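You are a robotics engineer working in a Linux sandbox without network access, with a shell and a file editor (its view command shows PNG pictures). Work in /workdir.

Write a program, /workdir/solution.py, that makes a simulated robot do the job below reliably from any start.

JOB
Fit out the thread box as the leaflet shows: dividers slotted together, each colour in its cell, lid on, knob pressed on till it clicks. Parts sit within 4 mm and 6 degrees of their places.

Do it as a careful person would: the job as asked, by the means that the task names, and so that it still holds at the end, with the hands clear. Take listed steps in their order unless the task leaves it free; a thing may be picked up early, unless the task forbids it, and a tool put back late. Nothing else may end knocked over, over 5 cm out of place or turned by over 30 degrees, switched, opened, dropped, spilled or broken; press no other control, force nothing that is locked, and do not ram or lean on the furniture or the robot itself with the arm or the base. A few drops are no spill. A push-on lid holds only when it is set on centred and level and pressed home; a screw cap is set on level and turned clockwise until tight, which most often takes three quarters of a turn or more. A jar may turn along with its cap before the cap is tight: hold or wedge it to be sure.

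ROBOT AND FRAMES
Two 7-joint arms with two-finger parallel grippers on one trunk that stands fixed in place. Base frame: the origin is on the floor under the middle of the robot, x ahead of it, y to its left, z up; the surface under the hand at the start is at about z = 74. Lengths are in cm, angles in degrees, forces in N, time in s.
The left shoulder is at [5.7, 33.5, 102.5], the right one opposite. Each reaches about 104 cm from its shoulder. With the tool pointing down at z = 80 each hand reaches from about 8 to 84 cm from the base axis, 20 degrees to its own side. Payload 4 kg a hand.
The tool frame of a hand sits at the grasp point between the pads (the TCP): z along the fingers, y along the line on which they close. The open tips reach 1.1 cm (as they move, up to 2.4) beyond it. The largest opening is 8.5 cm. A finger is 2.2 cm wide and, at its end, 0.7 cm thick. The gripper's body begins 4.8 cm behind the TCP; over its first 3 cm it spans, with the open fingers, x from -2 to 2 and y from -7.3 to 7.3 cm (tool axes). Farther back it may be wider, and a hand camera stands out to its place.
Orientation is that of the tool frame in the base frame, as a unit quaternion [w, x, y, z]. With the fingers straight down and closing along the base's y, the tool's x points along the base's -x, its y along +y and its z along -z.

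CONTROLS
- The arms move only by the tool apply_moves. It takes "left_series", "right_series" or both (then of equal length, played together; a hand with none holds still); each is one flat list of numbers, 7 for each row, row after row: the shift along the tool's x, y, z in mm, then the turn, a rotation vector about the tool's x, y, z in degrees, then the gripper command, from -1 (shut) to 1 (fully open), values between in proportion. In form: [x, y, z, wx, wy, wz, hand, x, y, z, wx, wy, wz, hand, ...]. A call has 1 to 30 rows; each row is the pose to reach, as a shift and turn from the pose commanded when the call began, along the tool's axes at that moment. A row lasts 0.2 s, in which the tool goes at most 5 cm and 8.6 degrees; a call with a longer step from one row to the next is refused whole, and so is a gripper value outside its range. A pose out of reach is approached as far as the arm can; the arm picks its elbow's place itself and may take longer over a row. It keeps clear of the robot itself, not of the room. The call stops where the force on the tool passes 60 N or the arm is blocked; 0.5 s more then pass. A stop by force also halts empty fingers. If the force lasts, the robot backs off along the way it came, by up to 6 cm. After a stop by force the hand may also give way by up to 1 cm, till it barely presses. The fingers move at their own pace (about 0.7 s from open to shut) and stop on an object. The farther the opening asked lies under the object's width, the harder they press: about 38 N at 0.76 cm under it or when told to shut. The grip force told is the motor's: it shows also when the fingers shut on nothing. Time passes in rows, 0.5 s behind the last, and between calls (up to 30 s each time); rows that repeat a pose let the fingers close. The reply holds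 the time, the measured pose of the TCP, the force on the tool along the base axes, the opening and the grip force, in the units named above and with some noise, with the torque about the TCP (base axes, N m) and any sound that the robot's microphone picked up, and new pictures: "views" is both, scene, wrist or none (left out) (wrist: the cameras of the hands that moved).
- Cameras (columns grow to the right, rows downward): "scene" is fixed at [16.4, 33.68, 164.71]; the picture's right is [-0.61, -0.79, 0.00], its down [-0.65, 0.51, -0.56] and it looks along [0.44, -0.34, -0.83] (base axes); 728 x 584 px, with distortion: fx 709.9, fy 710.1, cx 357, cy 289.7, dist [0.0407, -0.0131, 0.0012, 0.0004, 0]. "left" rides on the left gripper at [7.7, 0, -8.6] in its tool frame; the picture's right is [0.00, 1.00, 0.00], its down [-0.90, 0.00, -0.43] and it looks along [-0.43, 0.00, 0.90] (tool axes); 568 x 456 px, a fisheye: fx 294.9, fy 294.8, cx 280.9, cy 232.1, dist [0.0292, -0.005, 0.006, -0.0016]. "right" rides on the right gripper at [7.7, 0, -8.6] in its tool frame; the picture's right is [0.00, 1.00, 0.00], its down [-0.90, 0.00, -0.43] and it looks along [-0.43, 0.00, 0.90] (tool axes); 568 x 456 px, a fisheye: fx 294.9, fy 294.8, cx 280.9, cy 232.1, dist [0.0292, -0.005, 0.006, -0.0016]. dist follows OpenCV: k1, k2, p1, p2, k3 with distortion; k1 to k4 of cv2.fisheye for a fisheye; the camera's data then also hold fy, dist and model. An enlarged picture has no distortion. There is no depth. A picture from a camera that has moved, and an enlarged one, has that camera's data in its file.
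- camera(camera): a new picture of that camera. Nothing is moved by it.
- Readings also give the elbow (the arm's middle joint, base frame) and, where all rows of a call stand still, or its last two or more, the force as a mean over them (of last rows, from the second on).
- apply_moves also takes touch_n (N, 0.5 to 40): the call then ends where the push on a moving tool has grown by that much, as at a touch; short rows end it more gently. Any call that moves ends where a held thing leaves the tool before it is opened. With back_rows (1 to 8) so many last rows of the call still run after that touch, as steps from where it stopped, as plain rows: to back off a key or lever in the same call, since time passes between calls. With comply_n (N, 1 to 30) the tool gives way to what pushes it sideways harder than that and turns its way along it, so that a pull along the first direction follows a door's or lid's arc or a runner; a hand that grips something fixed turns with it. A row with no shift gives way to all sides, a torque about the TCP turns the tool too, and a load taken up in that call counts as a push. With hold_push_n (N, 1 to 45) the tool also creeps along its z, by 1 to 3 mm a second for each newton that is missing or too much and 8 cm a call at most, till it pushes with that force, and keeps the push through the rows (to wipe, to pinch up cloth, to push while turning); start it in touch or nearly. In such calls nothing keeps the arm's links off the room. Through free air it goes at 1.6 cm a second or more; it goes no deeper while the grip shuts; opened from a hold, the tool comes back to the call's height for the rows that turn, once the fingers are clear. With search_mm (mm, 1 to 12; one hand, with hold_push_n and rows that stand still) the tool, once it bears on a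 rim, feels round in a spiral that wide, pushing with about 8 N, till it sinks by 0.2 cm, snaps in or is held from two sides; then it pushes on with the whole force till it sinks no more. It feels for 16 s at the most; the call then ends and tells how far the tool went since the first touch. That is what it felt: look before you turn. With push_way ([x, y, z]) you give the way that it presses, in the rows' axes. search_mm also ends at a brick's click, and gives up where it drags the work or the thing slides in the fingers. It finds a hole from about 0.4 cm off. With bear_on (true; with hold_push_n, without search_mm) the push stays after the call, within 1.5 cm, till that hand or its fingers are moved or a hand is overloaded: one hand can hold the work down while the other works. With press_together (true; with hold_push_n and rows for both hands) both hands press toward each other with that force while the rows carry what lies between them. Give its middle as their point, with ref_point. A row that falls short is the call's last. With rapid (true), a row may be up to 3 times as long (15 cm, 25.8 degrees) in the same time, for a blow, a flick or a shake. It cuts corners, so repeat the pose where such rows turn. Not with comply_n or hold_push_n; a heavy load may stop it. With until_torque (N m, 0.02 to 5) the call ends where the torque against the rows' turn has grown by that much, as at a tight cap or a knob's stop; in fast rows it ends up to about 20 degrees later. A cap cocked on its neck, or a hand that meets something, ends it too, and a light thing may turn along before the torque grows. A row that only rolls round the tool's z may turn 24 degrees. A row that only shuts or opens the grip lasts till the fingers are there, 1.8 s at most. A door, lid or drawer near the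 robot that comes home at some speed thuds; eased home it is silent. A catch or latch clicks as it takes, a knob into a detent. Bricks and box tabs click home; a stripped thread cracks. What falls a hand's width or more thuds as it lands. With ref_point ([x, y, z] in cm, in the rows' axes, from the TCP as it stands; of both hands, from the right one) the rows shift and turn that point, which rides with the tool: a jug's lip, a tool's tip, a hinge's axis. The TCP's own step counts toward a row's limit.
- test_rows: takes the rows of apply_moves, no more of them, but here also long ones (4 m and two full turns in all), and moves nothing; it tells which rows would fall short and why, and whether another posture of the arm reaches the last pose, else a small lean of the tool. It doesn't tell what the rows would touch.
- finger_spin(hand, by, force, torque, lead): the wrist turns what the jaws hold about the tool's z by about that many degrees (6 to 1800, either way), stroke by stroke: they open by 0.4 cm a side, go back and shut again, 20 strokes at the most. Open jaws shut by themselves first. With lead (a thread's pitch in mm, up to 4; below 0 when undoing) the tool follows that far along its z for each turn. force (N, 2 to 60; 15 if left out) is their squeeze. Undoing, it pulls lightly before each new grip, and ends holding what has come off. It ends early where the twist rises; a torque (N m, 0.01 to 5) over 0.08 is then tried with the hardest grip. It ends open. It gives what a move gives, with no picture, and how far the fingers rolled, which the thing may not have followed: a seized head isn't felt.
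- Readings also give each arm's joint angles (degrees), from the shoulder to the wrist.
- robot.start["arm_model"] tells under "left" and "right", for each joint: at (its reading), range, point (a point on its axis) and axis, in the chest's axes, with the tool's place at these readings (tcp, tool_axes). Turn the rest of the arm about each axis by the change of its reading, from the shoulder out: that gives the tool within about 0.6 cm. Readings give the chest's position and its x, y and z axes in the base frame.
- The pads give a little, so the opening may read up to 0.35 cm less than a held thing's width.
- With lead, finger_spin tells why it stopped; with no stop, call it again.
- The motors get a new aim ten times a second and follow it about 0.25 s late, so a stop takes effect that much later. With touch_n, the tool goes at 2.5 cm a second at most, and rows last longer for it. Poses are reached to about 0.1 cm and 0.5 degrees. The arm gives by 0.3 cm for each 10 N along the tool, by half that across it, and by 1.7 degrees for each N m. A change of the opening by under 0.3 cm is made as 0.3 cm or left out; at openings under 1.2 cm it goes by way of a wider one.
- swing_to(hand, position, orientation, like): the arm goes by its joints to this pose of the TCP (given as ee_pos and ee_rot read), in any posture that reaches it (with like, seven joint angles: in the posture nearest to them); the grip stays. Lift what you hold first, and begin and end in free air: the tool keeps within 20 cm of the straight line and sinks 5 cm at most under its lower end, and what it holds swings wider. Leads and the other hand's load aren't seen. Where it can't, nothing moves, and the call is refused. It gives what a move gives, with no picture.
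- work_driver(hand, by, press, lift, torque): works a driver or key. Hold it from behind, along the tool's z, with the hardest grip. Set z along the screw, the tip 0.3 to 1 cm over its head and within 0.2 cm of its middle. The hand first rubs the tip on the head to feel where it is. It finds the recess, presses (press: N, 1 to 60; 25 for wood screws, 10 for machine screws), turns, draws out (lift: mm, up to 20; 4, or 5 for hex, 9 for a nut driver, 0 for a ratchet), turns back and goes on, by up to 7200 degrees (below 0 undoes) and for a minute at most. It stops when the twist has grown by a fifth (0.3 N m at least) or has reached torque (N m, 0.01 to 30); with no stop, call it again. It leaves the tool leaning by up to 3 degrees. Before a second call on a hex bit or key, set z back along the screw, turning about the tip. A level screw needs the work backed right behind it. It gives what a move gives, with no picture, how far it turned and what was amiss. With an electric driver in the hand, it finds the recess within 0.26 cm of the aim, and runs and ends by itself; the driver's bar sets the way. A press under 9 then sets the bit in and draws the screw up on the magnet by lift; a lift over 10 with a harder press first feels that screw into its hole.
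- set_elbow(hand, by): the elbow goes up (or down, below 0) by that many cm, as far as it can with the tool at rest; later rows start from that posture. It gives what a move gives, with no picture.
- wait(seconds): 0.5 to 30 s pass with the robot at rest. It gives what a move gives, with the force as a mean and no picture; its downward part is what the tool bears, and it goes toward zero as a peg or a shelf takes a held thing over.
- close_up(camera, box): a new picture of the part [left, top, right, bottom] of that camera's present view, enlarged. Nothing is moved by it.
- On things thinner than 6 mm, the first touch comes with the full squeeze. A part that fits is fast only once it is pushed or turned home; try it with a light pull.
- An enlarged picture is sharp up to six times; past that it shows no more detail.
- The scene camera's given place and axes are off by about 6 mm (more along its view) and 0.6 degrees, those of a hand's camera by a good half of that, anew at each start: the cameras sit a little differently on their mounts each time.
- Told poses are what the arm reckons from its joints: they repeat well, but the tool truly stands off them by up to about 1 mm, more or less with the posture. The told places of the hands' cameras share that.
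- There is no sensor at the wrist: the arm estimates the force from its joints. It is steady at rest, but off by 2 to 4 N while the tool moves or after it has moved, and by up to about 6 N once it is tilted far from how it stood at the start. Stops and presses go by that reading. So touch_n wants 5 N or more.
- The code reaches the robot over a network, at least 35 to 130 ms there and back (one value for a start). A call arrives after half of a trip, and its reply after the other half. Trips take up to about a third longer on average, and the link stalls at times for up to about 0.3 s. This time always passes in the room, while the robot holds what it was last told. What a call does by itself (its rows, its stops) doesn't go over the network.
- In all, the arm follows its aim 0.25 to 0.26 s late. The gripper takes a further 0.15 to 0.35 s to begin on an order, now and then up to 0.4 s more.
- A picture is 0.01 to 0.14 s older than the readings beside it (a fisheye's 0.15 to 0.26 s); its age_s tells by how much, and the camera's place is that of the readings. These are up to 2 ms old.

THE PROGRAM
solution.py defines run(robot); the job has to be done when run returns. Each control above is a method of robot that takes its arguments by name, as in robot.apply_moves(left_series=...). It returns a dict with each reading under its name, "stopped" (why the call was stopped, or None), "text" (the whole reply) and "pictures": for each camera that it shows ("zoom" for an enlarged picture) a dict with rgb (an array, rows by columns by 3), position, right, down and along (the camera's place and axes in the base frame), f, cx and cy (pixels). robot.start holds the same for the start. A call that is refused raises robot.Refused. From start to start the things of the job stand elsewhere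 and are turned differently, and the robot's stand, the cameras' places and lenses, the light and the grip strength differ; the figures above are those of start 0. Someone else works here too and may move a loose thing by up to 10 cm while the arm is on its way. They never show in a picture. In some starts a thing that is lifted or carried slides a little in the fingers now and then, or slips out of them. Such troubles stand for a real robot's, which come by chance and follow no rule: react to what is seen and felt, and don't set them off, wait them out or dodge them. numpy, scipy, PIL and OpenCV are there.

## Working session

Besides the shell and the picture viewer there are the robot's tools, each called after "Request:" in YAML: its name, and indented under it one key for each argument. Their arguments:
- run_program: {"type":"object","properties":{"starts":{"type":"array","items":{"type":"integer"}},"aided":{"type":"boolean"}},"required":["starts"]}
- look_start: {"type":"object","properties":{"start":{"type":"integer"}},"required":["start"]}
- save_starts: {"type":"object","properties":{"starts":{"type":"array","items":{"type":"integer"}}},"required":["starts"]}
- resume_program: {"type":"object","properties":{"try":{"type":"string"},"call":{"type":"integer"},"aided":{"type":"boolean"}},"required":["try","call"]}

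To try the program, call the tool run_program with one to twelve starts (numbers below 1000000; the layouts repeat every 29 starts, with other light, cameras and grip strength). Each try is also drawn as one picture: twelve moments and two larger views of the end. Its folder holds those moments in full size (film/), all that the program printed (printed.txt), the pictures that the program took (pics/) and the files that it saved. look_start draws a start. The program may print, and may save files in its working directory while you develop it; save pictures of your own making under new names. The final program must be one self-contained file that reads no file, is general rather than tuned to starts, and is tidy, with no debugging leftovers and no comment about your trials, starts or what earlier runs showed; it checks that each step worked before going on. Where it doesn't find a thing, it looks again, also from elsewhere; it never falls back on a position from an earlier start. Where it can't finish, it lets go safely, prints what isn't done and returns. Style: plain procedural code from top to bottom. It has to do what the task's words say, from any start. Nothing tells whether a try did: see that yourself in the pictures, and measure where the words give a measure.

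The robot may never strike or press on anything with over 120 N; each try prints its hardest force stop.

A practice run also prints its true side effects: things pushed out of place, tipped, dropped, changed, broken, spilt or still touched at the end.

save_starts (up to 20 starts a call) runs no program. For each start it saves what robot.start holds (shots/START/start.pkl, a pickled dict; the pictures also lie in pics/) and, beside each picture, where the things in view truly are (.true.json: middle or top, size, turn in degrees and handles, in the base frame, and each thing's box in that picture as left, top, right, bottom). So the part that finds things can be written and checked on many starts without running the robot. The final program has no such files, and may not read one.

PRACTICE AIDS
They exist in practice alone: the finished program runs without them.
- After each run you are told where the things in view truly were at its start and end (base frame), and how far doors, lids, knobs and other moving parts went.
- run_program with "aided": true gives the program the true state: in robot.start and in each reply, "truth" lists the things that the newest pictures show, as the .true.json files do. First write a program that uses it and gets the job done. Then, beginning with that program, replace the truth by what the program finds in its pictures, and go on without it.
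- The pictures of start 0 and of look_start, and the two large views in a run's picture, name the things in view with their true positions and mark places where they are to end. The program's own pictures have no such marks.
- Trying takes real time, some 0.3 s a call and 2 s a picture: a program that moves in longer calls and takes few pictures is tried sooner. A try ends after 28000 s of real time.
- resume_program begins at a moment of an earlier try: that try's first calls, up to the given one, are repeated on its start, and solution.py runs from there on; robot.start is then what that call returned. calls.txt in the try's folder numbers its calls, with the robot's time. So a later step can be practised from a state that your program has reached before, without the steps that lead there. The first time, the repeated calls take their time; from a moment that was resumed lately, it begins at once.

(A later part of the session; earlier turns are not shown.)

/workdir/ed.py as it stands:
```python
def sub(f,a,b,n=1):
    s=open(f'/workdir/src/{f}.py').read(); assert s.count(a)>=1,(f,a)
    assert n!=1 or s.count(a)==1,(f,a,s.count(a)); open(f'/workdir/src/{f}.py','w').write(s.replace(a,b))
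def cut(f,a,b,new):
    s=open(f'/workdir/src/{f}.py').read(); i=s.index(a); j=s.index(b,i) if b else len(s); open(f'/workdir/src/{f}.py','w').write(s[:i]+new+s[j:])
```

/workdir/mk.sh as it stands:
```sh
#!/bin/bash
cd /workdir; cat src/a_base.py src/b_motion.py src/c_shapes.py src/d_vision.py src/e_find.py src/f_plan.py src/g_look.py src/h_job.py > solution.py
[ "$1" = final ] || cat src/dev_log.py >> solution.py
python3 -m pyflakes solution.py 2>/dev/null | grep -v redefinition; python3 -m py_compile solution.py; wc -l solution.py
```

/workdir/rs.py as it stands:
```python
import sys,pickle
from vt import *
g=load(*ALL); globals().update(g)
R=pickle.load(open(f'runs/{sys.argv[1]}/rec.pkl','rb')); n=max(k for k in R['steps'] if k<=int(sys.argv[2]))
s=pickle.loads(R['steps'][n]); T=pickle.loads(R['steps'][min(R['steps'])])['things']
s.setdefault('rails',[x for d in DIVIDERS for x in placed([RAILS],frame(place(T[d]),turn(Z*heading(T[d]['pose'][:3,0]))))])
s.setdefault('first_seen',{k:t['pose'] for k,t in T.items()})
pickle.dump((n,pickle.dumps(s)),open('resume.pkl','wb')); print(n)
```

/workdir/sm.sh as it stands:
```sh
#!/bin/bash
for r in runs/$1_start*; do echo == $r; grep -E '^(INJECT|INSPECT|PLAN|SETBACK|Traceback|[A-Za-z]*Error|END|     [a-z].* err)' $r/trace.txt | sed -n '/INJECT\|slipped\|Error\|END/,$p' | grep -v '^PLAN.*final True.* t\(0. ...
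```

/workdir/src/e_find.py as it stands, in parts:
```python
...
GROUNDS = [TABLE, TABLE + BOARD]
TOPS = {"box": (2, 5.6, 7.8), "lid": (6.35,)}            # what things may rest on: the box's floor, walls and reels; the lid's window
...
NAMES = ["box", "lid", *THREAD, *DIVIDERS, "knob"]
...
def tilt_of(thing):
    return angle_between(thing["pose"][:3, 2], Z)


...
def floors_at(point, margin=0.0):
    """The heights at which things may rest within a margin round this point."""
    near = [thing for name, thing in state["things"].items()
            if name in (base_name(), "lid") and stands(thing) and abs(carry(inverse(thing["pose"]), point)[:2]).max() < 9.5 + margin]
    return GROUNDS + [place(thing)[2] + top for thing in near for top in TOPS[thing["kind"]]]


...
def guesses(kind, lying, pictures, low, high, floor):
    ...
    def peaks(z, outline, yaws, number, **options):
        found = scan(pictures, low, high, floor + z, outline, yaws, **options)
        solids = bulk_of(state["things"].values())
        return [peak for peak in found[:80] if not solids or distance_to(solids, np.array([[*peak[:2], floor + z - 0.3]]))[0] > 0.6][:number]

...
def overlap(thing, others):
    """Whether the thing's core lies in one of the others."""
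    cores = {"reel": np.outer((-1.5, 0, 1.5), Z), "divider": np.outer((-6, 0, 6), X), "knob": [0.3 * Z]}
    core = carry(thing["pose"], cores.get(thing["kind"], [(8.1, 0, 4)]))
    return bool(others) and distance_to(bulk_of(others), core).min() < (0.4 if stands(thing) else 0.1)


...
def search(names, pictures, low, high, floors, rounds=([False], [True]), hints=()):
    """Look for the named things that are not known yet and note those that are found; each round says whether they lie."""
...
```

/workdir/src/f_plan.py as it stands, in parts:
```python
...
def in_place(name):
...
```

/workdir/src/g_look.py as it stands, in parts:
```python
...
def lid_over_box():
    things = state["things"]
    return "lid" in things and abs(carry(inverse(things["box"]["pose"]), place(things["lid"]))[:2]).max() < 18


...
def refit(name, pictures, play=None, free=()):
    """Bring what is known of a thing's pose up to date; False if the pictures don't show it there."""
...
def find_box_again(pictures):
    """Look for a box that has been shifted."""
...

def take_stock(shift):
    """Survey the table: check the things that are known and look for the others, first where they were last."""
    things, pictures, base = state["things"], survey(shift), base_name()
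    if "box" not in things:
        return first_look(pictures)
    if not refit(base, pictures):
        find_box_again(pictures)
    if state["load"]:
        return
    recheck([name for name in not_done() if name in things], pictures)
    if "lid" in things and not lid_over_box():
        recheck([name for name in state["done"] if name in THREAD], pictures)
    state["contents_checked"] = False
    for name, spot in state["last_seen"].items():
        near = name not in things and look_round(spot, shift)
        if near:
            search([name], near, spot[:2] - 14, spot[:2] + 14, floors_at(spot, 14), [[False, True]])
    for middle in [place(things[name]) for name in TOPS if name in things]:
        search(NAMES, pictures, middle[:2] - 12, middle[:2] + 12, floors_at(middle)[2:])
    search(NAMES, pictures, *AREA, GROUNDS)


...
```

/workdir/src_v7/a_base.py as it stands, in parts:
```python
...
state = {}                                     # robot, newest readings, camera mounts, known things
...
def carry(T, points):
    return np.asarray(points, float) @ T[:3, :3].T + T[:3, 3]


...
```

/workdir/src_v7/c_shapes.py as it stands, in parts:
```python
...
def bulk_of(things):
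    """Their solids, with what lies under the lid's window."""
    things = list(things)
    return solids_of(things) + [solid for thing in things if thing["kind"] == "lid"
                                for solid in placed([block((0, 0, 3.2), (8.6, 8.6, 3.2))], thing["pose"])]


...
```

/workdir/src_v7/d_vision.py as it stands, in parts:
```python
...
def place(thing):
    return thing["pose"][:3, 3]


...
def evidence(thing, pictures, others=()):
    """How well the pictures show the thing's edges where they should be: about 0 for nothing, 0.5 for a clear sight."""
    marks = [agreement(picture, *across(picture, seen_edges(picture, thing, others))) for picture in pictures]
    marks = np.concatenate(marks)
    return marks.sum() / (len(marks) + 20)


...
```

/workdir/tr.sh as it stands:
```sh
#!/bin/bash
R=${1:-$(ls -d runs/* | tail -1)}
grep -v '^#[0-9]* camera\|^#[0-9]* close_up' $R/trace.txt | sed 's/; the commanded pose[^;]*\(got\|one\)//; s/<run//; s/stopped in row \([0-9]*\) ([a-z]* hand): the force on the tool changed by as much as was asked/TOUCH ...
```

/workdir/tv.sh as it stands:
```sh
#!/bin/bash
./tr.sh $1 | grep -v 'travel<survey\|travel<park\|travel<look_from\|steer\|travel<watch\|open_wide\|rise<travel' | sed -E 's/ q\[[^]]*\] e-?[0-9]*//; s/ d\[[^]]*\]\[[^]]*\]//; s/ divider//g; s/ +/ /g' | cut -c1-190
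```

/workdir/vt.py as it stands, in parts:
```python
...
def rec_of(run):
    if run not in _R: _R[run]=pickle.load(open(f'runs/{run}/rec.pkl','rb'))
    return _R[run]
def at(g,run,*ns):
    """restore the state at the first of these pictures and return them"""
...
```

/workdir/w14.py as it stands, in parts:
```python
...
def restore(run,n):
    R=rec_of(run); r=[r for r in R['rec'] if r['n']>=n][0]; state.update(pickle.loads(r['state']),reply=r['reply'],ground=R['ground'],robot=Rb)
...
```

```bash
cd /workdir && ./tv.sh runs/032_start207 | grep -A28 'PLAN lid' | cut -c1-200; for s in 229 231; do ./tv.sh runs/032_start$s | grep -B5 -A6 'SETBACK.*no longer' | cut -c1-200; done
```

```text
PLAN lid right cost 2.1 final True from lid [ 65.8 -13.22 78.26] y7.8 t0.1 | err[-0. -0.02 0.06] y8.0 t0 OLD
#376 t764 set_opening<take r n4 p[49.09, -9.67, 100.49] y-120p-30r0 F[1.4, 1.7, -0.1] g1.52/0 
#377 t770 travel<close_in r n30 p[64.75, -12.82, 86.72] y41p7r-2 F[1.7, 1.1, 0.8] g1.52/0 
#378 t772 travel<close_in r n4 p[65.95, -12.95, 85.68] y53p5r-0 F[2.0, 0.5, -1.0] g1.52/0 
 refit [379] OK ev0.59 moved0.14 lid [ 65.82 -13.33 78.21] y7.8 t0.4 | err[ 0.02 -0.13 0.01] y8.0 t0
#380 t773 lower<close_in r n1 {'touch_n': 8} p[66.03, -13.07, 86.1] y53p5r0 F[2.2, 1.1, -2.8] g1.52/0 
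 refit [381] OK ev0.57 moved0.10 lid [ 65.83 -13.29 78.31] y7.8 t0.4 | err[ 0.03 -0.09 0.11] y8.0 t0
#382 t774 lower<take r n1 {'touch_n': 8} p[66.06, -13.06, 85.8] y53p4r-0 F[2.3, 0.9, 0.0] g1.52/0 
#383 t776 lower<take r n7 {'touch_n': 8} p[66.07, -13.04, 83.51] y53p4r-0 F[1.7, -0.4, 3.1] g1.52/0 
#384 t777 set_opening<take r n4 p[66.06, -12.98, 83.56] y53p5r0 F[1.7, 0.2, 3.3] g0.49/37 
#385 t780 rise<take r n8 p[66.04, -12.98, 92.02] y53p5r-0 F[2.1, -0.9, -2.6] g0.49/37 
STEP at 385
#386 t782 travel<put r n9 p[63.66, 10.07, 92.21] y35p5r-0 F[4.1, 0.0, -2.1] g0.0/30 stopped in row 9 (right hand): the held thing left the tool 
SETBACK the lid slipped out of the fingers
 refit [391, 393, 395] FAILED ev0.17 moved0.00 box [63.36 9.96 76.8 ] y-9.8 t0.0 | err[-0.04 0.06 0. ] y-10.0 t0
SETBACK the box is not to be seen
 refit [420, 422, 424] FAILED ev0.18 moved0.00 box [63.36 9.96 76.8 ] y-9.8 t0.0 | err[-0.04 0.06 0. ] y-10.0 t0
SETBACK the box is not to be seen
 refit [446, 448, 450] FAILED ev0.16 moved0.00 box [63.36 9.96 76.8 ] y-9.8 t0.0 | err[-0.04 0.06 0. ] y-10.0 t0
SETBACK the box is not to be seen
 refit [472, 474, 476] FAILED ev0.16 moved0.00 box [63.36 9.96 76.8 ] y-9.8 t0.0 | err[-0.04 0.06 0. ] y-10.0 t0
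SETBACK the box is not to be seen
 refit [502, 504, 506] FAILED ev0.18 moved0.00 box [63.36 9.96 76.8 ] y-9.8 t0.0 | err[-0.04 0.06 0. ] y-10.0 t0
SETBACK the box is not to be seen
 refit [528, 530, 532] FAILED ev0.16 moved0.00 box [63.36 9.96 76.8 ] y-9.8 t0.0 | err[-0.04 0.06 0. ] y-10.0 t0
SETBACK the box is not to be seen
 refit [554, 556, 558] FAILED ev0.16 moved0.00 box [63.36 9.96 76.8 ] y-9.8 t0.0 | err[-0.04 0.06 0. ] y-10.0 t0
SETBACK the box is not to be seen
 refit [582, 584, 586] FAILED ev0.19 moved0.00 box [63.36 9.96 76.8 ] y-9.8 t0.0 | err[-0.04 0.06 0. ] y-10.0 t0
PLAN orange left cost 1.2 final True from orange [58.24 43.22 77.5 ] y0.0 t0.0 | err[-0.06 0.02 0. ] y-90.0 t0 OLD
#211 t457 set_opening<take l n4 p[48.62, 24.55, 100.43] y120p-30r0 F[0.8, -1.5, -1.8] g5.04/0 
#212 t464 travel<close_in l n30 p[57.51, 41.98, 86.39] y-34p2r1 F[0.1, 0.1, -1.6] g5.04/0 
#213 t465 travel<close_in l n4 p[58.22, 43.2, 85.21] y-45p0r-0 F[1.0, 2.3, 1.6] g5.04/0 
 refit [214] FAILED ev-0.04 moved0.00 orange [58.24 43.22 77.5 ] y0.0 t0.0 | err[-5.56 0.52 0. ] y-92.0 t0
SETBACK the orange is no longer where it was
 refit [219, 221, 223] FAILED ev0.00 moved0.00 orange [58.24 43.22 77.5 ] y0.0 t0.0 | err[-5.56 0.52 0. ] y-92.0 t0
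 confirm True True ev0.41 red [57.85 10.57 78.9 ] y179.4 t0.0 | err[0.05 0.07 0. ] y3.0 t180
STOCK [] missing; wall -54.5
STEP at 255
PLAN orange left cost 1.1 final True from orange [63.78 42.7 77.46] y-0.0 t0.0 | err[-0.02 0. -0.04] y-92.0 t0
#256 t567 set_opening<take l n4 p[55.04, 37.61, 90.68] y-120p-15r0 F[-0.8, -0.9, 0.0] g5.04/0 
STEP at 190
PLAN red left cost 2.0 final True from red [56.56 17.67 77.5 ] y0.0 t0.0 | err[ 0.36 -0.03 0. ] y162.0 t0
#192 t471 set_opening<take l n4 p[69.31, -2.47, 84.9] y-0p11r0 F[0.9, -0.4, -1.8] g5.0/0 
#193 t474 travel<close_in l n9 p[56.06, 17.59, 85.02] y-0p15r-0 F[1.0, -0.2, -0.5] g5.0/0 
 refit [194] FAILED ev-0.08 moved0.00 red [56.56 17.67 77.5 ] y0.0 t0.0 | err[-2.24 -5.93 0. ] y167.0 t0
SETBACK the red is no longer where it was
 refit [199, 201, 203] FAILED ev-0.04 moved0.00 red [56.56 17.67 77.5 ] y0.0 t0.0 | err[-2.24 -5.93 0. ] y167.0 t0
STOCK [] missing; wall -59.5
STEP at 236
PLAN red left cost 2.1 final True from red [58.83 23.61 77.48] y0.0 t0.0 | err[ 0.03 0.01 -0.02] y167.0 t0
#237 t594 set_opening<take l n4 p[54.58, 7.67, 94.41] y-90p-30r0 F[-0.5, -0.9, -1.2] g5.0/0 
#238 t598 travel<close_in l n18 p[58.44, 23.83, 84.92] y-30p15r-0 F[-0.6, -0.7, -0.7] g5.0/0 
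```

View /workdir/runs/032_start207/film.png

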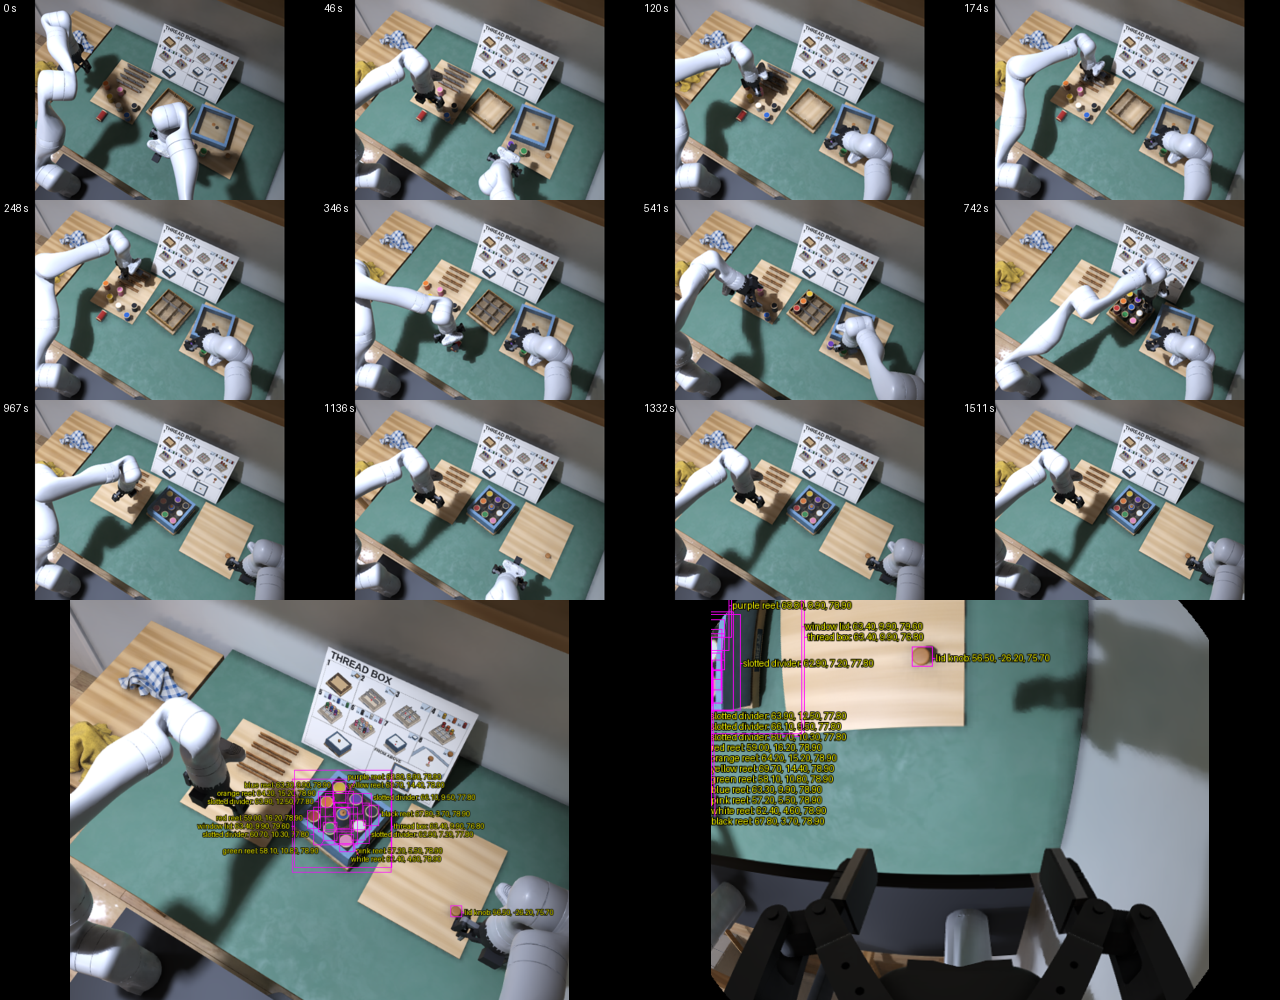

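```bash
cd /workdir && export OMP_NUM_THREADS=1 && cat > e34.py <<'E'
from ed import *
sub('g_look','''    if not refit(base, pictures):
        find_box_again(pictures)
    if state["load"]:
''','''    if not refit(base, pictures):
        search_on("box", ["lid"], pictures)
        if base == "lid" or not lid_over_box():
            find_box_again(pictures)
    if state["load"]:
''')
sub('g_look','''    for middle in [place(things[name]) for name in TOPS if name in things]:
        search(NAMES, pictures, middle[:2] - 12, middle[:2] + 12, floors_at(middle)[2:])
''','''    for name in TOPS.keys() & things.keys():
        search_on(name, NAMES, pictures)
''')
sub('g_look','''def take_stock(''','''def search_on(holder, names, pictures):
    """Look for things that have fallen into or onto the box or the lid."""
    middle = place(state["things"][holder])
    search(names, pictures, middle[:2] - 12, middle[:2] + 12, floors_at(middle)[len(GROUNDS):])


def take_stock(''')
sub('g_look','for name in TOPS.keys() & things.keys():','for name in [name for name in TOPS if name in things]:')
sub('e_find','''"knob": [0.3 * Z]}
    core = carry(thing["pose"], cores.get(thing["kind"], [(8.1, 0, 4)]))''','''"knob": [0.3 * Z],
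             "box": [(8.1, 0, 4)], "lid": [(8.8, 0, 5.5)]}
    core = carry(thing["pose"], cores[thing["kind"]])''')
sub('e_find','''        solids = bulk_of(state["things"].values())
        return [peak''','''        solids = bulk_of(state["things"].values()) if kind != "lid" else []
        return [peak''')
E
python3 e34.py && cat > w18.py <<'E'
from w14 import *
import time
run='032_start207'; R=rec_of(run); ns=[r['n'] for r in R['rec'] if 388<r['n']<418]; print(ns)
P=at(g,run,*ns); restore(run,ns[-1]); print([n for n in NAMES if n not in state['things']])
t0=time.time(); search_on('box',['lid'],P); t=state['things'].get('lid'); print(time.time()-t0, t and (place(t),tilt_of(t),t['evidence'],in_place('lid')))
print(refit('box',P), evidence(state['things']['box'],P,state['things'].values()))
E
python3 w18.py
```

```text
[391, 393, 395, 397, 399, 401, 405, 407, 409, 413, 415, 417]
['lid']
1.394197702407837 (array([63.37,  9.87, 76.08]), np.float64(0.15685687044350918), np.float64(0.5997895941314372), np.True_)
True 0.2507801705197751
```

```bash
cd /workdir && ./mk.sh && echo 'dict()' > inject.txt && python3 rs.py 032_start207 385
```

```text
1920 solution.py
385
```

Request:
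resume_program:
  try: "032_start207"
  call: 385
  aided: true

```text
start 207: the program ran to its end; ended at 922 s after 68 calls; force stops 0; side effects: none; picture: runs/033_start207/film.png
truly, at the start (base frame, cm): thread box middle [64.1, 10.6, 76.8], turned -10.0 degrees; slotted divider middle [64.9, 38.2, 76.4], turned -90.0 degrees; slotted divider middle [68.7, 38.2, 76.4], turned -90.0 degrees; slotted divider middle [72.5, 38.2, 76.4], turned -90.0 degrees; slotted divider middle [76.3, 38.2, 76.4], turned -90.0 degrees; red reel middle [42.5, 40.9, 75.7], turned -91.0 degrees; orange reel middle [58.3, 48.2, 77.5], turned -90.0 degrees; yellow reel middle [52.8, 41.8, 77.5], turned 179.0 degrees; green reel middle [51.3, -14.8, 77.5], turned -90.0 degrees; blue reel middle [48.3, 28.0, 77.5], turned 83.0 degrees; purple reel middle [51.3, -7.8, 77.5], turned -90.0 degrees; pink reel middle [59.0, 39.4, 77.5], turned 77.0 degrees; white reel middle [50.8, 34.9, 77.5], turned -90.0 degrees; black reel middle [54.8, 27.5, 77.5], turned -40.0 degrees; window lid middle [65.8, -13.2, 78.2], turned 8.0 degrees; lid knob middle [56.5, -26.2, 75.7], turned 19.0 degrees
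truly, at the end (base frame, cm): thread box middle [63.4, 9.9, 76.8], turned -10.0 degrees; slotted divider middle [63.9, 12.6, 77.8], turned -10.0 degrees; slotted divider middle [62.9, 7.2, 77.8], turned -10.0 degrees; slotted divider middle [66.1, 9.5, 77.8], turned -100.0 degrees; slotted divider middle [60.7, 10.3, 77.8], turned -100.0 degrees; red reel middle [59.0, 16.2, 78.9], turned 71.0 degrees; orange reel middle [64.3, 15.2, 78.9], turned -84.0 degrees; yellow reel middle [69.7, 14.4, 78.9], turned -175.0 degrees; green reel middle [58.1, 10.8, 78.9], turned -85.0 degrees; blue reel middle [63.4, 9.9, 78.9], turned 88.0 degrees; purple reel middle [68.8, 8.9, 78.9], turned -70.0 degrees; pink reel middle [57.2, 5.5, 78.9], turned 82.0 degrees; white reel middle [62.4, 4.6, 78.9], turned -85.0 degrees; black reel middle [67.8, 3.7, 78.9], turned -35.0 degrees; window lid middle [63.5, 10.0, 79.6], turned -9.0 degrees; lid knob middle [63.5, 10.0, 83.6], turned 24.0 degrees
Setback: the lid slipped out of the fingers.
The thread box is fitted out.
```

```bash
cd /workdir && echo 'dict(drop=ORDER,rows=(6,18),setbacks=18,p=.35,seed=2)' > inject.txt; cat > ok.py <<'E'
import sys,glob
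for r in sorted(glob.glob(f'runs/{sys.argv[1]}_start*')):
    print(r, open(r+'/printed.txt').read().strip().split('\n')[-1])
E
ls runs/033_start207
```

```text
calls.txt
film
film.png
pics
printed.txt
rec.pkl
solution.py
trace.txt
```

Request:
run_program:
  starts: [178,179,186,235,240,243]
  aided: true

```text
start 178: the program ran to its end; ended at 2588 s after 1082 calls; force stops 0; side effects: none; picture: runs/034_start178/film.png
truly, at the start (base frame, cm): thread box middle [64.1, 10.6, 76.8], turned -10.0 degrees; slotted divider middle [64.9, 38.2, 76.4], turned -90.0 degrees; slotted divider middle [68.7, 38.2, 76.4], turned -90.0 degrees; slotted divider middle [72.5, 38.2, 76.4], turned -90.0 degrees; slotted divider middle [76.3, 38.2, 76.4], turned -90.0 degrees; red reel middle [42.5, 40.9, 75.7], turned -91.0 degrees; orange reel middle [58.3, 48.2, 77.5], turned -90.0 degrees; yellow reel middle [52.8, 41.8, 77.5], turned 179.0 degrees; green reel middle [51.3, -14.8, 77.5], turned -90.0 degrees; blue reel middle [48.3, 28.0, 77.5], turned 83.0 degrees; purple reel middle [51.3, -7.8, 77.5], turned -90.0 degrees; pink reel middle [59.0, 39.4, 77.5], turned 77.0 degrees; white reel middle [50.8, 34.9, 77.5], turned -90.0 degrees; black reel middle [54.8, 27.5, 77.5], turned -40.0 degrees; window lid middle [65.8, -13.2, 78.2], turned 8.0 degrees; lid knob middle [56.5, -26.2, 75.7], turned 19.0 degrees
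truly, at the end (base frame, cm): thread box middle [63.6, 10.5, 76.8], turned -11.0 degrees; slotted divider middle [64.1, 13.2, 77.8], turned -11.0 degrees; slotted divider middle [63.2, 7.9, 77.8], turned 169.0 degrees; slotted divider middle [66.3, 10.1, 77.8], turned 81.0 degrees; slotted divider middle [61.0, 11.0, 77.8], turned -99.0 degrees; red reel middle [59.3, 16.9, 78.9], turned -106.0 degrees; orange reel middle [64.7, 15.7, 78.9], turned -74.0 degrees; yellow reel middle [70.1, 14.9, 78.9], turned 35.0 degrees; green reel middle [58.4, 11.8, 78.9], turned -85.0 degrees; blue reel middle [63.6, 10.5, 78.9], turned 87.0 degrees; purple reel middle [68.9, 9.4, 78.9], turned -86.0 degrees; pink reel middle [57.3, 6.3, 78.9], turned -20.0 degrees; white reel middle [62.7, 5.1, 78.9], turned -111.0 degrees; black reel middle [68.0, 4.2, 78.9], turned -31.0 degrees; window lid middle [63.7, 10.5, 79.6], turned -11.0 degrees; lid knob middle [63.7, 10.5, 83.6], turned 22.0 degrees
Setback: the second lower divider slipped out of the fingers.
Setback: the first upper divider slipped out of the fingers.
Setback: the second upper divider slipped out of the fingers.
Setback: the red slipped out of the fingers.
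Setback: the orange slipped out of the fingers.
Setback: the yellow slipped out of the fingers.
Setback: the pink slipped out of the fingers.
Setback: the white slipped out of the fingers.
The thread box is fitted out.

start 179: the program ran to its end; ended at 2628 s after 1125 calls; force stops 0; side effects: none; picture: runs/034_start179/film.png
truly, at the start (base frame, cm): thread box middle [64.2, -1.6, 76.8], turned -92.0 degrees; slotted divider middle [64.9, 28.2, 76.4], turned -90.0 degrees; slotted divider middle [68.7, 28.2, 76.4], turned -90.0 degrees; slotted divider middle [72.5, 28.2, 76.4], turned -90.0 degrees; slotted divider middle [76.3, 28.2, 76.4], turned -90.0 degrees; red reel middle [51.6, 31.3, 77.5], turned 86.0 degrees; orange reel middle [56.6, 38.6, 77.5], turned 66.0 degrees; yellow reel middle [42.9, 38.6, 75.7], turned 85.0 degrees; green reel middle [51.2, -47.0, 75.7], turned -1.0 degrees; blue reel middle [53.4, 15.9, 77.5], turned -140.0 degrees; purple reel middle [54.8, -28.3, 77.5], turned 98.0 degrees; pink reel middle [54.2, 25.3, 77.5], turned -159.0 degrees; white reel middle [47.8, 23.6, 77.5], turned -13.0 degrees; black reel middle [58.3, 31.6, 77.5], turned -90.0 degrees; window lid middle [72.3, -33.4, 78.2], turned 79.0 degrees; lid knob middle [50.0, -26.9, 75.7], turned -117.0 degrees
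truly, at the end (base frame, cm): 
Setback: the second upper divider slipped out of the fingers.
Setback: the orange slipped out of the fingers.
Setback: the pink slipped out of the fingers.
Setback: the pink slipped out of the fingers.
Setback: the black slipped out of the fingers.
Setback: the lid slipped out of the fingers.
Setback: the lid slipped out of the fingers.
Setback: the lid slipped out of the fingers.
Setback: the knob slipped out of the fingers.
Setback: the knob has not clicked on.
The thread box is fitted out.

start 186: the program ran to its end; ended at 2563 s after 1079 calls; force stops 0; side effects: none; picture: runs/034_start186/film.png
truly, at the start (base frame, cm): thread box middle [64.7, -7.5, 76.8], turned -91.0 degrees; slotted divider middle [69.9, 23.2, 76.4], turned -90.0 degrees; slotted divider middle [73.7, 23.2, 76.4], turned -90.0 degrees; slotted divider middle [77.5, 23.2, 76.4], turned -90.0 degrees; slotted divider middle [81.3, 23.2, 76.4], turned -90.0 degrees; red reel middle [54.4, 27.8, 77.5], turned -8.0 degrees; orange reel middle [63.3, 33.2, 77.5], turned -90.0 degrees; yellow reel middle [55.0, 33.9, 77.5], turned 138.0 degrees; green reel middle [59.7, -34.6, 77.5], turned 175.0 degrees; blue reel middle [64.9, 17.9, 77.5], turned -112.0 degrees; purple reel middle [54.3, -23.7, 77.5], turned 165.0 degrees; pink reel middle [64.2, 6.0, 76.9], turned 20.0 degrees; white reel middle [52.9, 12.3, 77.5], turned 75.0 degrees; black reel middle [55.3, 21.6, 77.5], turned 106.0 degrees; window lid middle [73.1, -34.1, 78.2], turned -90.0 degrees; lid knob middle [49.0, -49.6, 75.1], turned 161.0 degrees
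truly, at the end (base frame, cm): 
Setback: the first lower divider slipped out of the fingers.
Setback: the second lower divider slipped out of the fingers.
Setback: the first upper divider slipped out of the fingers.
Setback: the first upper divider does not go down into its place.
Setback: the red slipped out of the fingers.
Setback: the red slipped out of the fingers.
Setback: the green slipped out of the fingers.
Setback: the green slipped out of the fingers.
Setback: the purple slipped out of the fingers.
Setback: the pink slipped out of the fingers.
The thread box is fitted out.

start 235: the program ran to its end; ended at 1668 s after 725 calls; force stops 0; side effects: none; picture: runs/034_start235/film.png
truly, at the start (base frame, cm): thread box middle [70.9, 9.5, 76.8], turned 169.0 degrees; slotted divider middle [74.9, 38.2, 76.4], turned -90.0 degrees; slotted divider middle [78.7, 38.2, 76.4], turned -90.0 degrees; slotted divider middle [82.5, 38.2, 76.4], turned -90.0 degrees; slotted divider middle [86.3, 38.2, 76.4], turned -90.0 degrees; red reel middle [60.8, 41.5, 77.5], turned -90.0 degrees; orange reel middle [66.5, 49.0, 77.5], turned 35.0 degrees; yellow reel middle [59.2, 50.1, 77.5], turned -117.0 degrees; green reel middle [59.5, -34.1, 76.9], turned -112.0 degrees; blue reel middle [68.2, 26.0, 77.5], turned -52.0 degrees; purple reel middle [48.8, -30.1, 75.7], turned -88.0 degrees; pink reel middle [69.9, 38.5, 77.5], turned 171.0 degrees; white reel middle [62.1, 34.5, 77.5], turned -74.0 degrees; black reel middle [61.9, 25.9, 77.5], turned 84.0 degrees; window lid middle [74.5, -27.0, 78.2], turned -96.0 degrees; lid knob middle [60.5, -23.8, 75.7], turned 26.0 degrees
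truly, at the end (base frame, cm): 
Setback: the first upper divider slipped out of the fingers.
Setback: the yellow slipped out of the fingers.
Setback: the green is no longer where it was.
Setback: the purple slipped out of the fingers.
Setback: the lid slipped out of the fingers.
Setback: the lid slipped out of the fingers.
The thread box is fitted out.

start 240: the program ran to its end; ended at 1536 s after 667 calls; force stops 0; side effects: none; picture: runs/034_start240/film.png
truly, at the start (base frame, cm): thread box middle [70.0, 0.7, 76.8], turned -85.0 degrees; slotted divider middle [69.9, 28.2, 76.4], turned -90.0 degrees; slotted divider middle [73.7, 28.2, 76.4], turned -90.0 degrees; slotted divider middle [77.5, 28.2, 76.4], turned -90.0 degrees; slotted divider middle [81.3, 28.2, 76.4], turned -90.0 degrees; red reel middle [56.1, 28.1, 77.5], turned 164.0 degrees; orange reel middle [55.6, 16.0, 77.5], turned 7.0 degrees; yellow reel middle [53.8, 38.3, 77.5], turned 152.0 degrees; green reel middle [46.9, -42.8, 76.9], turned -2.0 degrees; blue reel middle [63.3, 18.2, 77.5], turned -90.0 degrees; purple reel middle [57.6, -29.1, 77.5], turned -177.0 degrees; pink reel middle [64.8, 24.8, 77.5], turned 145.0 degrees; white reel middle [55.8, 22.3, 77.5], turned -21.0 degrees; black reel middle [63.3, 31.6, 77.5], turned -90.0 degrees; window lid middle [74.1, -35.9, 78.2], turned 115.0 degrees; lid knob middle [56.2, -40.2, 75.7], turned -65.0 degrees
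truly, at the end (base frame, cm): thread box middle [69.3, 1.3, 76.8], turned -85.0 degrees; slotted divider middle [72.0, 1.6, 77.8], turned -85.0 degrees; slotted divider middle [66.6, 1.1, 77.8], turned -85.0 degrees; slotted divider middle [69.5, -1.4, 77.8], turned 5.0 degrees; slotted divider middle [69.1, 4.0, 77.8], turned 5.0 degrees; red reel middle [74.2, 7.2, 78.9], turned 173.0 degrees; orange reel middle [74.9, 1.8, 78.9], turned 17.0 degrees; yellow reel middle [75.2, -3.5, 78.9], turned 158.0 degrees; green reel middle [68.9, 6.6, 78.9], turned 4.0 degrees; blue reel middle [69.3, 1.4, 78.9], turned -83.0 degrees; purple reel middle [69.9, -4.0, 78.9], turned -173.0 degrees; pink reel middle [63.4, 6.2, 78.9], turned 150.0 degrees; white reel middle [64.0, 0.8, 78.9], turned -14.0 degrees; black reel middle [64.5, -4.5, 78.9], turned -85.0 degrees; window lid middle [69.4, 1.5, 79.6], turned 95.0 degrees; lid knob middle [69.4, 1.5, 83.6], turned -60.0 degrees
Setback: the first upper divider slipped out of the fingers.
Setback: the second upper divider slipped out of the fingers.
Setback: the red slipped out of the fingers.
Setback: the orange slipped out of the fingers.
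Setback: the black slipped out of the fingers.
The thread box is fitted out.

start 243: the program ran to its end; ended at 1398 s after 624 calls; force stops 0; side effects: none; picture: runs/034_start243/film.png
truly, at the start (base frame, cm): thread box middle [65.5, 6.6, 76.8], turned -93.0 degrees; slotted divider middle [69.9, 33.2, 76.4], turned -90.0 degrees; slotted divider middle [73.7, 33.2, 76.4], turned -90.0 degrees; slotted divider middle [77.5, 33.2, 76.4], turned -90.0 degrees; slotted divider middle [81.3, 33.2, 76.4], turned -90.0 degrees; red reel middle [55.8, 36.5, 77.5], turned -90.0 degrees; orange reel middle [63.6, 39.8, 77.5], turned 42.0 degrees; yellow reel middle [55.8, 43.2, 77.5], turned -90.0 degrees; green reel middle [56.3, -34.0, 77.5], turned -76.0 degrees; blue reel middle [64.3, 20.3, 77.5], turned -59.0 degrees; purple reel middle [57.4, -10.5, 77.5], turned 104.0 degrees; pink reel middle [57.1, 29.1, 77.5], turned 28.0 degrees; white reel middle [54.3, 22.8, 77.5], turned -98.0 degrees; black reel middle [64.2, 33.7, 77.5], turned 108.0 degrees; window lid middle [73.3, -25.6, 78.2], turned -96.0 degrees; lid knob middle [54.3, -21.9, 75.7], turned 91.0 degrees
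truly, at the end (base frame, cm): 
Setback: the second lower divider slipped out of the fingers.
Setback: the first upper divider slipped out of the fingers.
Setback: the green slipped out of the fingers.
Setback: the black slipped out of the fingers.
The thread box is fitted out.
```

```bash
cd /workdir && ./sm.sh 034 60 | grep -v '^INJECT' | grep -B2 -A3 'SETBACK\|^==\|none' | cut -c1-140 | grep -v 'slipped' | head -70; ./tv.sh runs/034_start179 | grep -B22 -A3 'not clicked' | cut -c1-170
```

```text
== runs/034_start178
 second lower [70.33 35.2 75.94] y91.4 t88.9 | err[0.03 0.2 0.04] y-89.0 t90 ev0.51
INSPECT 115 second lower [70.33 35.19 75.98] y91.4 t88.5 | err[0.03 0.19 0.08] y-89.0 t90 ev0.54
PLAN second lower left cost 2.4 final False [70.33 35.19 75.98] y91.4 t88.5 | err[0.03 0.19 0.08] y-89.0 t90
--
INSPECT 409 red [40.13 7.94 75.75] y-136.7 t90.0 | err[0.13 0.04 0.05] y-90.0 t90 ev0.39
PLAN red right cost 1.6 final False [40.13 7.94 75.75] y-136.7 t90.0 | err[0.13 0.04 0.05] y-90.0 t90
INSPECT 491 red [43.65 16.66 75.77] y-104.3 t90.0 | err[0.05 0.16 0.07] y-105.0 t90 ev0.37
PLAN red left cost 0.4 final False [43.65 16.66 75.77] y-104.3 t90.0 | err[0.05 0.16 0.07] y-105.0 t90
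INSPECT 517 red [40.07 5.9 75.74] y-140.9 t90.0 | err[ 0.07 -0. 0.04] y-120.0 t90 ev0.39
--
PLAN knob right cost 1.0 final True [ 56.58 -26.18 75.69] y-0.0 t0.0
END 2252 s 397 cpu
== runs/034_start179
INSPECT 273 yellow [42.82 38.65 75.75] y-99.8 t90.0 | err[-0.08 0.05 0.05] y85.0 t90 ev0.40
PLAN yellow left cost 2.3 final False [42.82 38.65 75.75] y-99.8 t90.0 | err[-0.08 0.05 0.05] y85.0 t90
INSPECT 319 green [ 51.23 -46.97 75.76] y-176.9 t90.0 | err[0.03 0.03 0.06] y-1.0 t90 ev0.39
PLAN green right cost 2.7 final False [ 51.23 -46.97 75.76] y-176.9 t90.0 | err[0.03 0.03 0.06] y-1.0 t90
 pink [58.83 22.79 76.33] y72.8 t90.0 | err[-0.07 0.09 0.03] y-119.0 t89 ev0.36
INSPECT 467 pink [58.83 22.73 76.34] y49.1 t90.0 | err[-0.07 0.03 0.04] y-119.0 t89 ev0.39
PLAN pink left cost 2.7 final False [58.83 22.73 76.34] y49.1 t90.0 | err[-0.07 0.03 0.04] y-119.0 t89
--
PLAN lid right cost 0.2 final False [65.05 -7.93 82.17] y-3.3 t19.0 | err[-0.05 0.07 0.07] y84.0 t19
PLAN lid right cost 0.9 final True [ 72.51 -33.52 78.21] y-10.7 t0.2
PLAN lid right cost 0.9 final True [ 72.29 -33.28 78.26] y79.4 t0.1
PLAN lid right cost 0.9 final True [ 71.3 -28.97 78.27] y80.4 t0.1
INSPECT 908 knob [ 50.07 -26.81 75.7 ] y-0.0 t0.0 ev0.50
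PLAN knob right cost 0.6 final True [ 50.07 -26.81 75.7 ] y-0.0 t0.0
INSPECT 969 knob [ 53.16 -18.16 75.09] y-0.0 t0.0 ev0.43
PLAN knob right cost 0.8 final True [ 53.16 -18.16 75.09] y-0.0 t0.0
SETBACK the knob has not clicked on
INSPECT 1033 knob [65.48 0.56 83.63] y127.9 t90.0 | err[-0.02 0.06 0.13] y127.0 t93 ev0.25
PLAN knob left cost 2.0 final False [65.48 0.56 83.63] y127.9 t90.0 | err[-0.02 0.06 0.13] y127.0 t93
INSPECT 1061 knob [41.93 14. 75.1 ] y-135.6 t60.0 | err[ 0.03 0.1 -0. ] y136.0 t60 ev0.36
--
INSPECT 1087 knob [39.87 3.92 75.09] y-0.0 t0.0 | err[-0.03 0.02 -0.01] y174.0 t0 ev0.46
END 2229 s 334 cpu
== runs/034_start186
 first lower [65.65 -2.9 78.79] y89.6 t92.1 | err[-0.05 -0. -0.01] y-90.0 t92 ev0.49
INSPECT 88 first lower [65.66 -2.93 78.77] y89.8 t92.7 | err[-0.04 -0.03 -0.03] y-90.0 t92 ev0.50
PLAN first lower left cost 2.3 final False [65.66 -2.93 78.77] y89.8 t92.7 | err[-0.04 -0.03 -0.03] y-90.0 t92
--
INSPECT 192 second lower [62.71 -6.2 79.82] y88.6 t15.5 | err[0.01 0. 0.02] y-91.0 t15 ev0.43
PLAN second lower left cost 0.8 final True [62.71 -6.2 79.82] y88.6 t15.5 | err[0.01 0. 0.02] y-91.0 t15
 first upper [71.55 11.04 75.25] y118.5 t86.8 | err[ 0.05 -0.06 0.05] y-61.0 t87 ev0.54
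INSPECT 279 first upper [71.56 11.03 75.21] y118.5 t87.5 | err[ 0.06 -0.07 0.01] y-61.0 t87 ev0.53
PLAN first upper left cost 3.6 final False [71.56 11.03 75.21] y118.5 t87.5 | err[ 0.06 -0.07 0.01] y-61.0 t87
SETBACK the first upper does not go down into its place
INSPECT 482 red [68.47 5.68 75.76] y117.1 t90.0 ev0.35
PLAN red left cost 5.8 final False [68.47 5.68 75.76] y117.1 t90.0
INSPECT 543 red [42.85 4.33 75.76] y-22.1 t90.0 ev0.38
PLAN red left cost 2.1 final False [42.85 4.33 75.76] y-22.1 t90.0
PLAN red left cost 1.7 final True [37.96 -6.02 76.9 ] y-150.0 t180.0
 green [ 61.31 -38.83 76.34] y-101.8 t90.0 | err[ 0.01 -0.03 0.04] y-165.0 t89 ev0.38
INSPECT 730 green [ 61.34 -38.96 76.5 ] y-72.3 t95.5 | err[ 0.04 -0.16 0.2 ] y-165.0 t89 ev0.35
PLAN green right cost 7.3 final False [ 61.34 -38.96 76.5 ] y-72.3 t95.5 | err[ 0.04 -0.16 0.2 ] y-165.0 t89
--
INSPECT 1042 knob [ 48.97 -49.58 75.09] y-0.0 t0.0 | err[-0.03 0.02 -0.01] y161.0 t0 ev0.49
END 2393 s 401 cpu
== runs/034_start235
 purple [ 48.77 -30.06 75.75] y89.7 t90.0 | err[-0.03 0.04 0.05] y-88.0 t91 ev0.34
PLAN red left cost 1.8 final True [60.74 41.52 77.5 ] y-0.0 t0.0
 purple [ 48.76 -30.06 75.75] y89.9 t90.0 | err[-0.04 0.04 0.05] y-88.0 t91 ev0.34
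SETBACK the green is no longer where it was
INSPECT 355 purple [ 48.73 -30.05 75.76] y-130.0 t90.0 | err[-0.07 0.05 0.06] y-88.0 t91 ev0.37
PLAN purple right cost 3.4 final False [ 48.73 -30.05 75.76] y-130.0 t90.0 | err[-0.07 0.05 0.06] y-88.0 t91
PLAN lid right cost 5.3 final True [ 74.43 -26.94 78.24] y84.1 t0.1
 lid [70.6 -1.07 81.79] y-3.6 t24.1 | err[-0.1 0.03 -0.01] y-94.0 t24 ev0.54
INSPECT 572 lid [70.59 -1.11 81.83] y-3.7 t23.9 | err[-0.11 -0.01 0.03] y-94.0 t24 ev0.57
PLAN lid right cost 0.4 final False [70.59 -1.11 81.83] y-3.7 t23.9 | err[-0.11 -0.01 0.03] y-94.0 t24
#987 t2331 rise<take r n9 p[53.17, -18.07, 87.45] y120p0r-0 F[1.0, 1.3, -0.8] g2.37/41 
STEP at 987
#988 t2333 travel<put r n8 p[63.43, -0.7, 87.2] y119p-0r0 F[0.0, 0.8, 3.0] g2.37/41 
 refit [989, 990] OK ev0.61 moved0.06 lid [63.61 -0.68 79.7 ] y87.9 t0.3
 hold [989, 990] ev0.17>0.26 before knob [63.44 -0.7 84.91] y-61.3 t0.3 after knob [63.49 -0.79 84.76] y-61.3 t2.3
#991 t2334 lower<set_down r n2 {'touch_n': 8} p[63.67, -0.68, 87.73] y118p2r0 F[-0.2, -0.5, 0.0] g2.37/41 
#992 t2336 lower<set_down r n5 {'touch_n': 7} p[63.66, -0.69, 85.99] y118p2r-0 F[1.0, 0.6, 2.7] g2.37/41 
#993 t2338 set_opening<put r n4 p[63.65, -0.69, 85.99] y118p2r-0 F[0.9, 0.6, 2.6] g3.51/0 
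#994 t2339 rise<put r n2 p[63.56, -0.75, 88.3] y118p3r-0 F[0.1, 0.0, 0.4] g3.51/0 
 refit [995, 996] OK ev0.61 moved0.15 lid [63.62 -0.76 79.6 ] y88.4 t0.0 | err[0.02 0.04 0. ] y88.0 t0
 refit [995, 996] OK ev0.32 moved0.07 knob [63.64 -0.69 83.45] y-61.9 t0.0 | err[ 0.04 0.11 -0.85] y99.0 t180
 confirm True True ev0.31 knob [63.57 -0.59 83.6 ] y-61.6 t0.0 | err[-0.03 0.21 -0.7 ] y99.0 t180
STEP at 996
#997 t2341 set_opening<press_knob r n4 p[63.57, -0.76, 88.26] y118p2r-0 F[0.1, -0.1, 0.6] g0.0/32 
#998 t2342 travel<press_knob r n2 p[63.67, -0.56, 88.53] y120p-0r0 F[1.4, -1.0, 0.7] g0.0/32 
#999 t2344 lower<press_knob r n5 {'touch_n': 6} p[63.55, -0.53, 87.84] y120p-0r0 F[1.1, -1.0, 3.5] g0.0/32 TOUCH4 
#1000 t2347 press_knob<work r n10 {'hold_push_n': 27} p[64.0, -0.27, 87.73] y120p-0r1 F[1.4, 0.2, 25.9] g0.0/32 
#1001 t2349 press_knob<work r n10 {'hold_push_n': 34} p[64.41, 0.1, 87.56] y120p0r3 F[8.6, 5.9, 32.8] g0.0/32 
#1002 t2351 press_knob<work r n7 p[63.78, -0.46, 89.66] y120p0r0 F[1.6, 0.0, 0.3] g0.0/32 
 refit [1004, 1005] OK ev0.60 moved0.09 lid [63.65 -0.76 79.68] y88.4 t0.1 | err[0.05 0.04 0.08] y88.0 t0
 refit [1004, 1005] OK ev0.23 moved0.62 knob [63.18 -0.14 83.53] y-61.6 t0.0 | err[-2.32 -0.64 0.03] y127.0 t93
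 confirm True False ev0.23 knob [63.18 -0.14 83.53] y-61.6 t0.0 | err[-2.32 -0.64 0.03] y127.0 t93
SETBACK the knob has not clicked on
STOCK [] missing; wall -59.5
STEP at 1033
INSPECT 1033 knob [65.48 0.56 83.63] y127.9 t90.0 | err[-0.02 0.06 0.13] y127.0 t93 ev0.25
```

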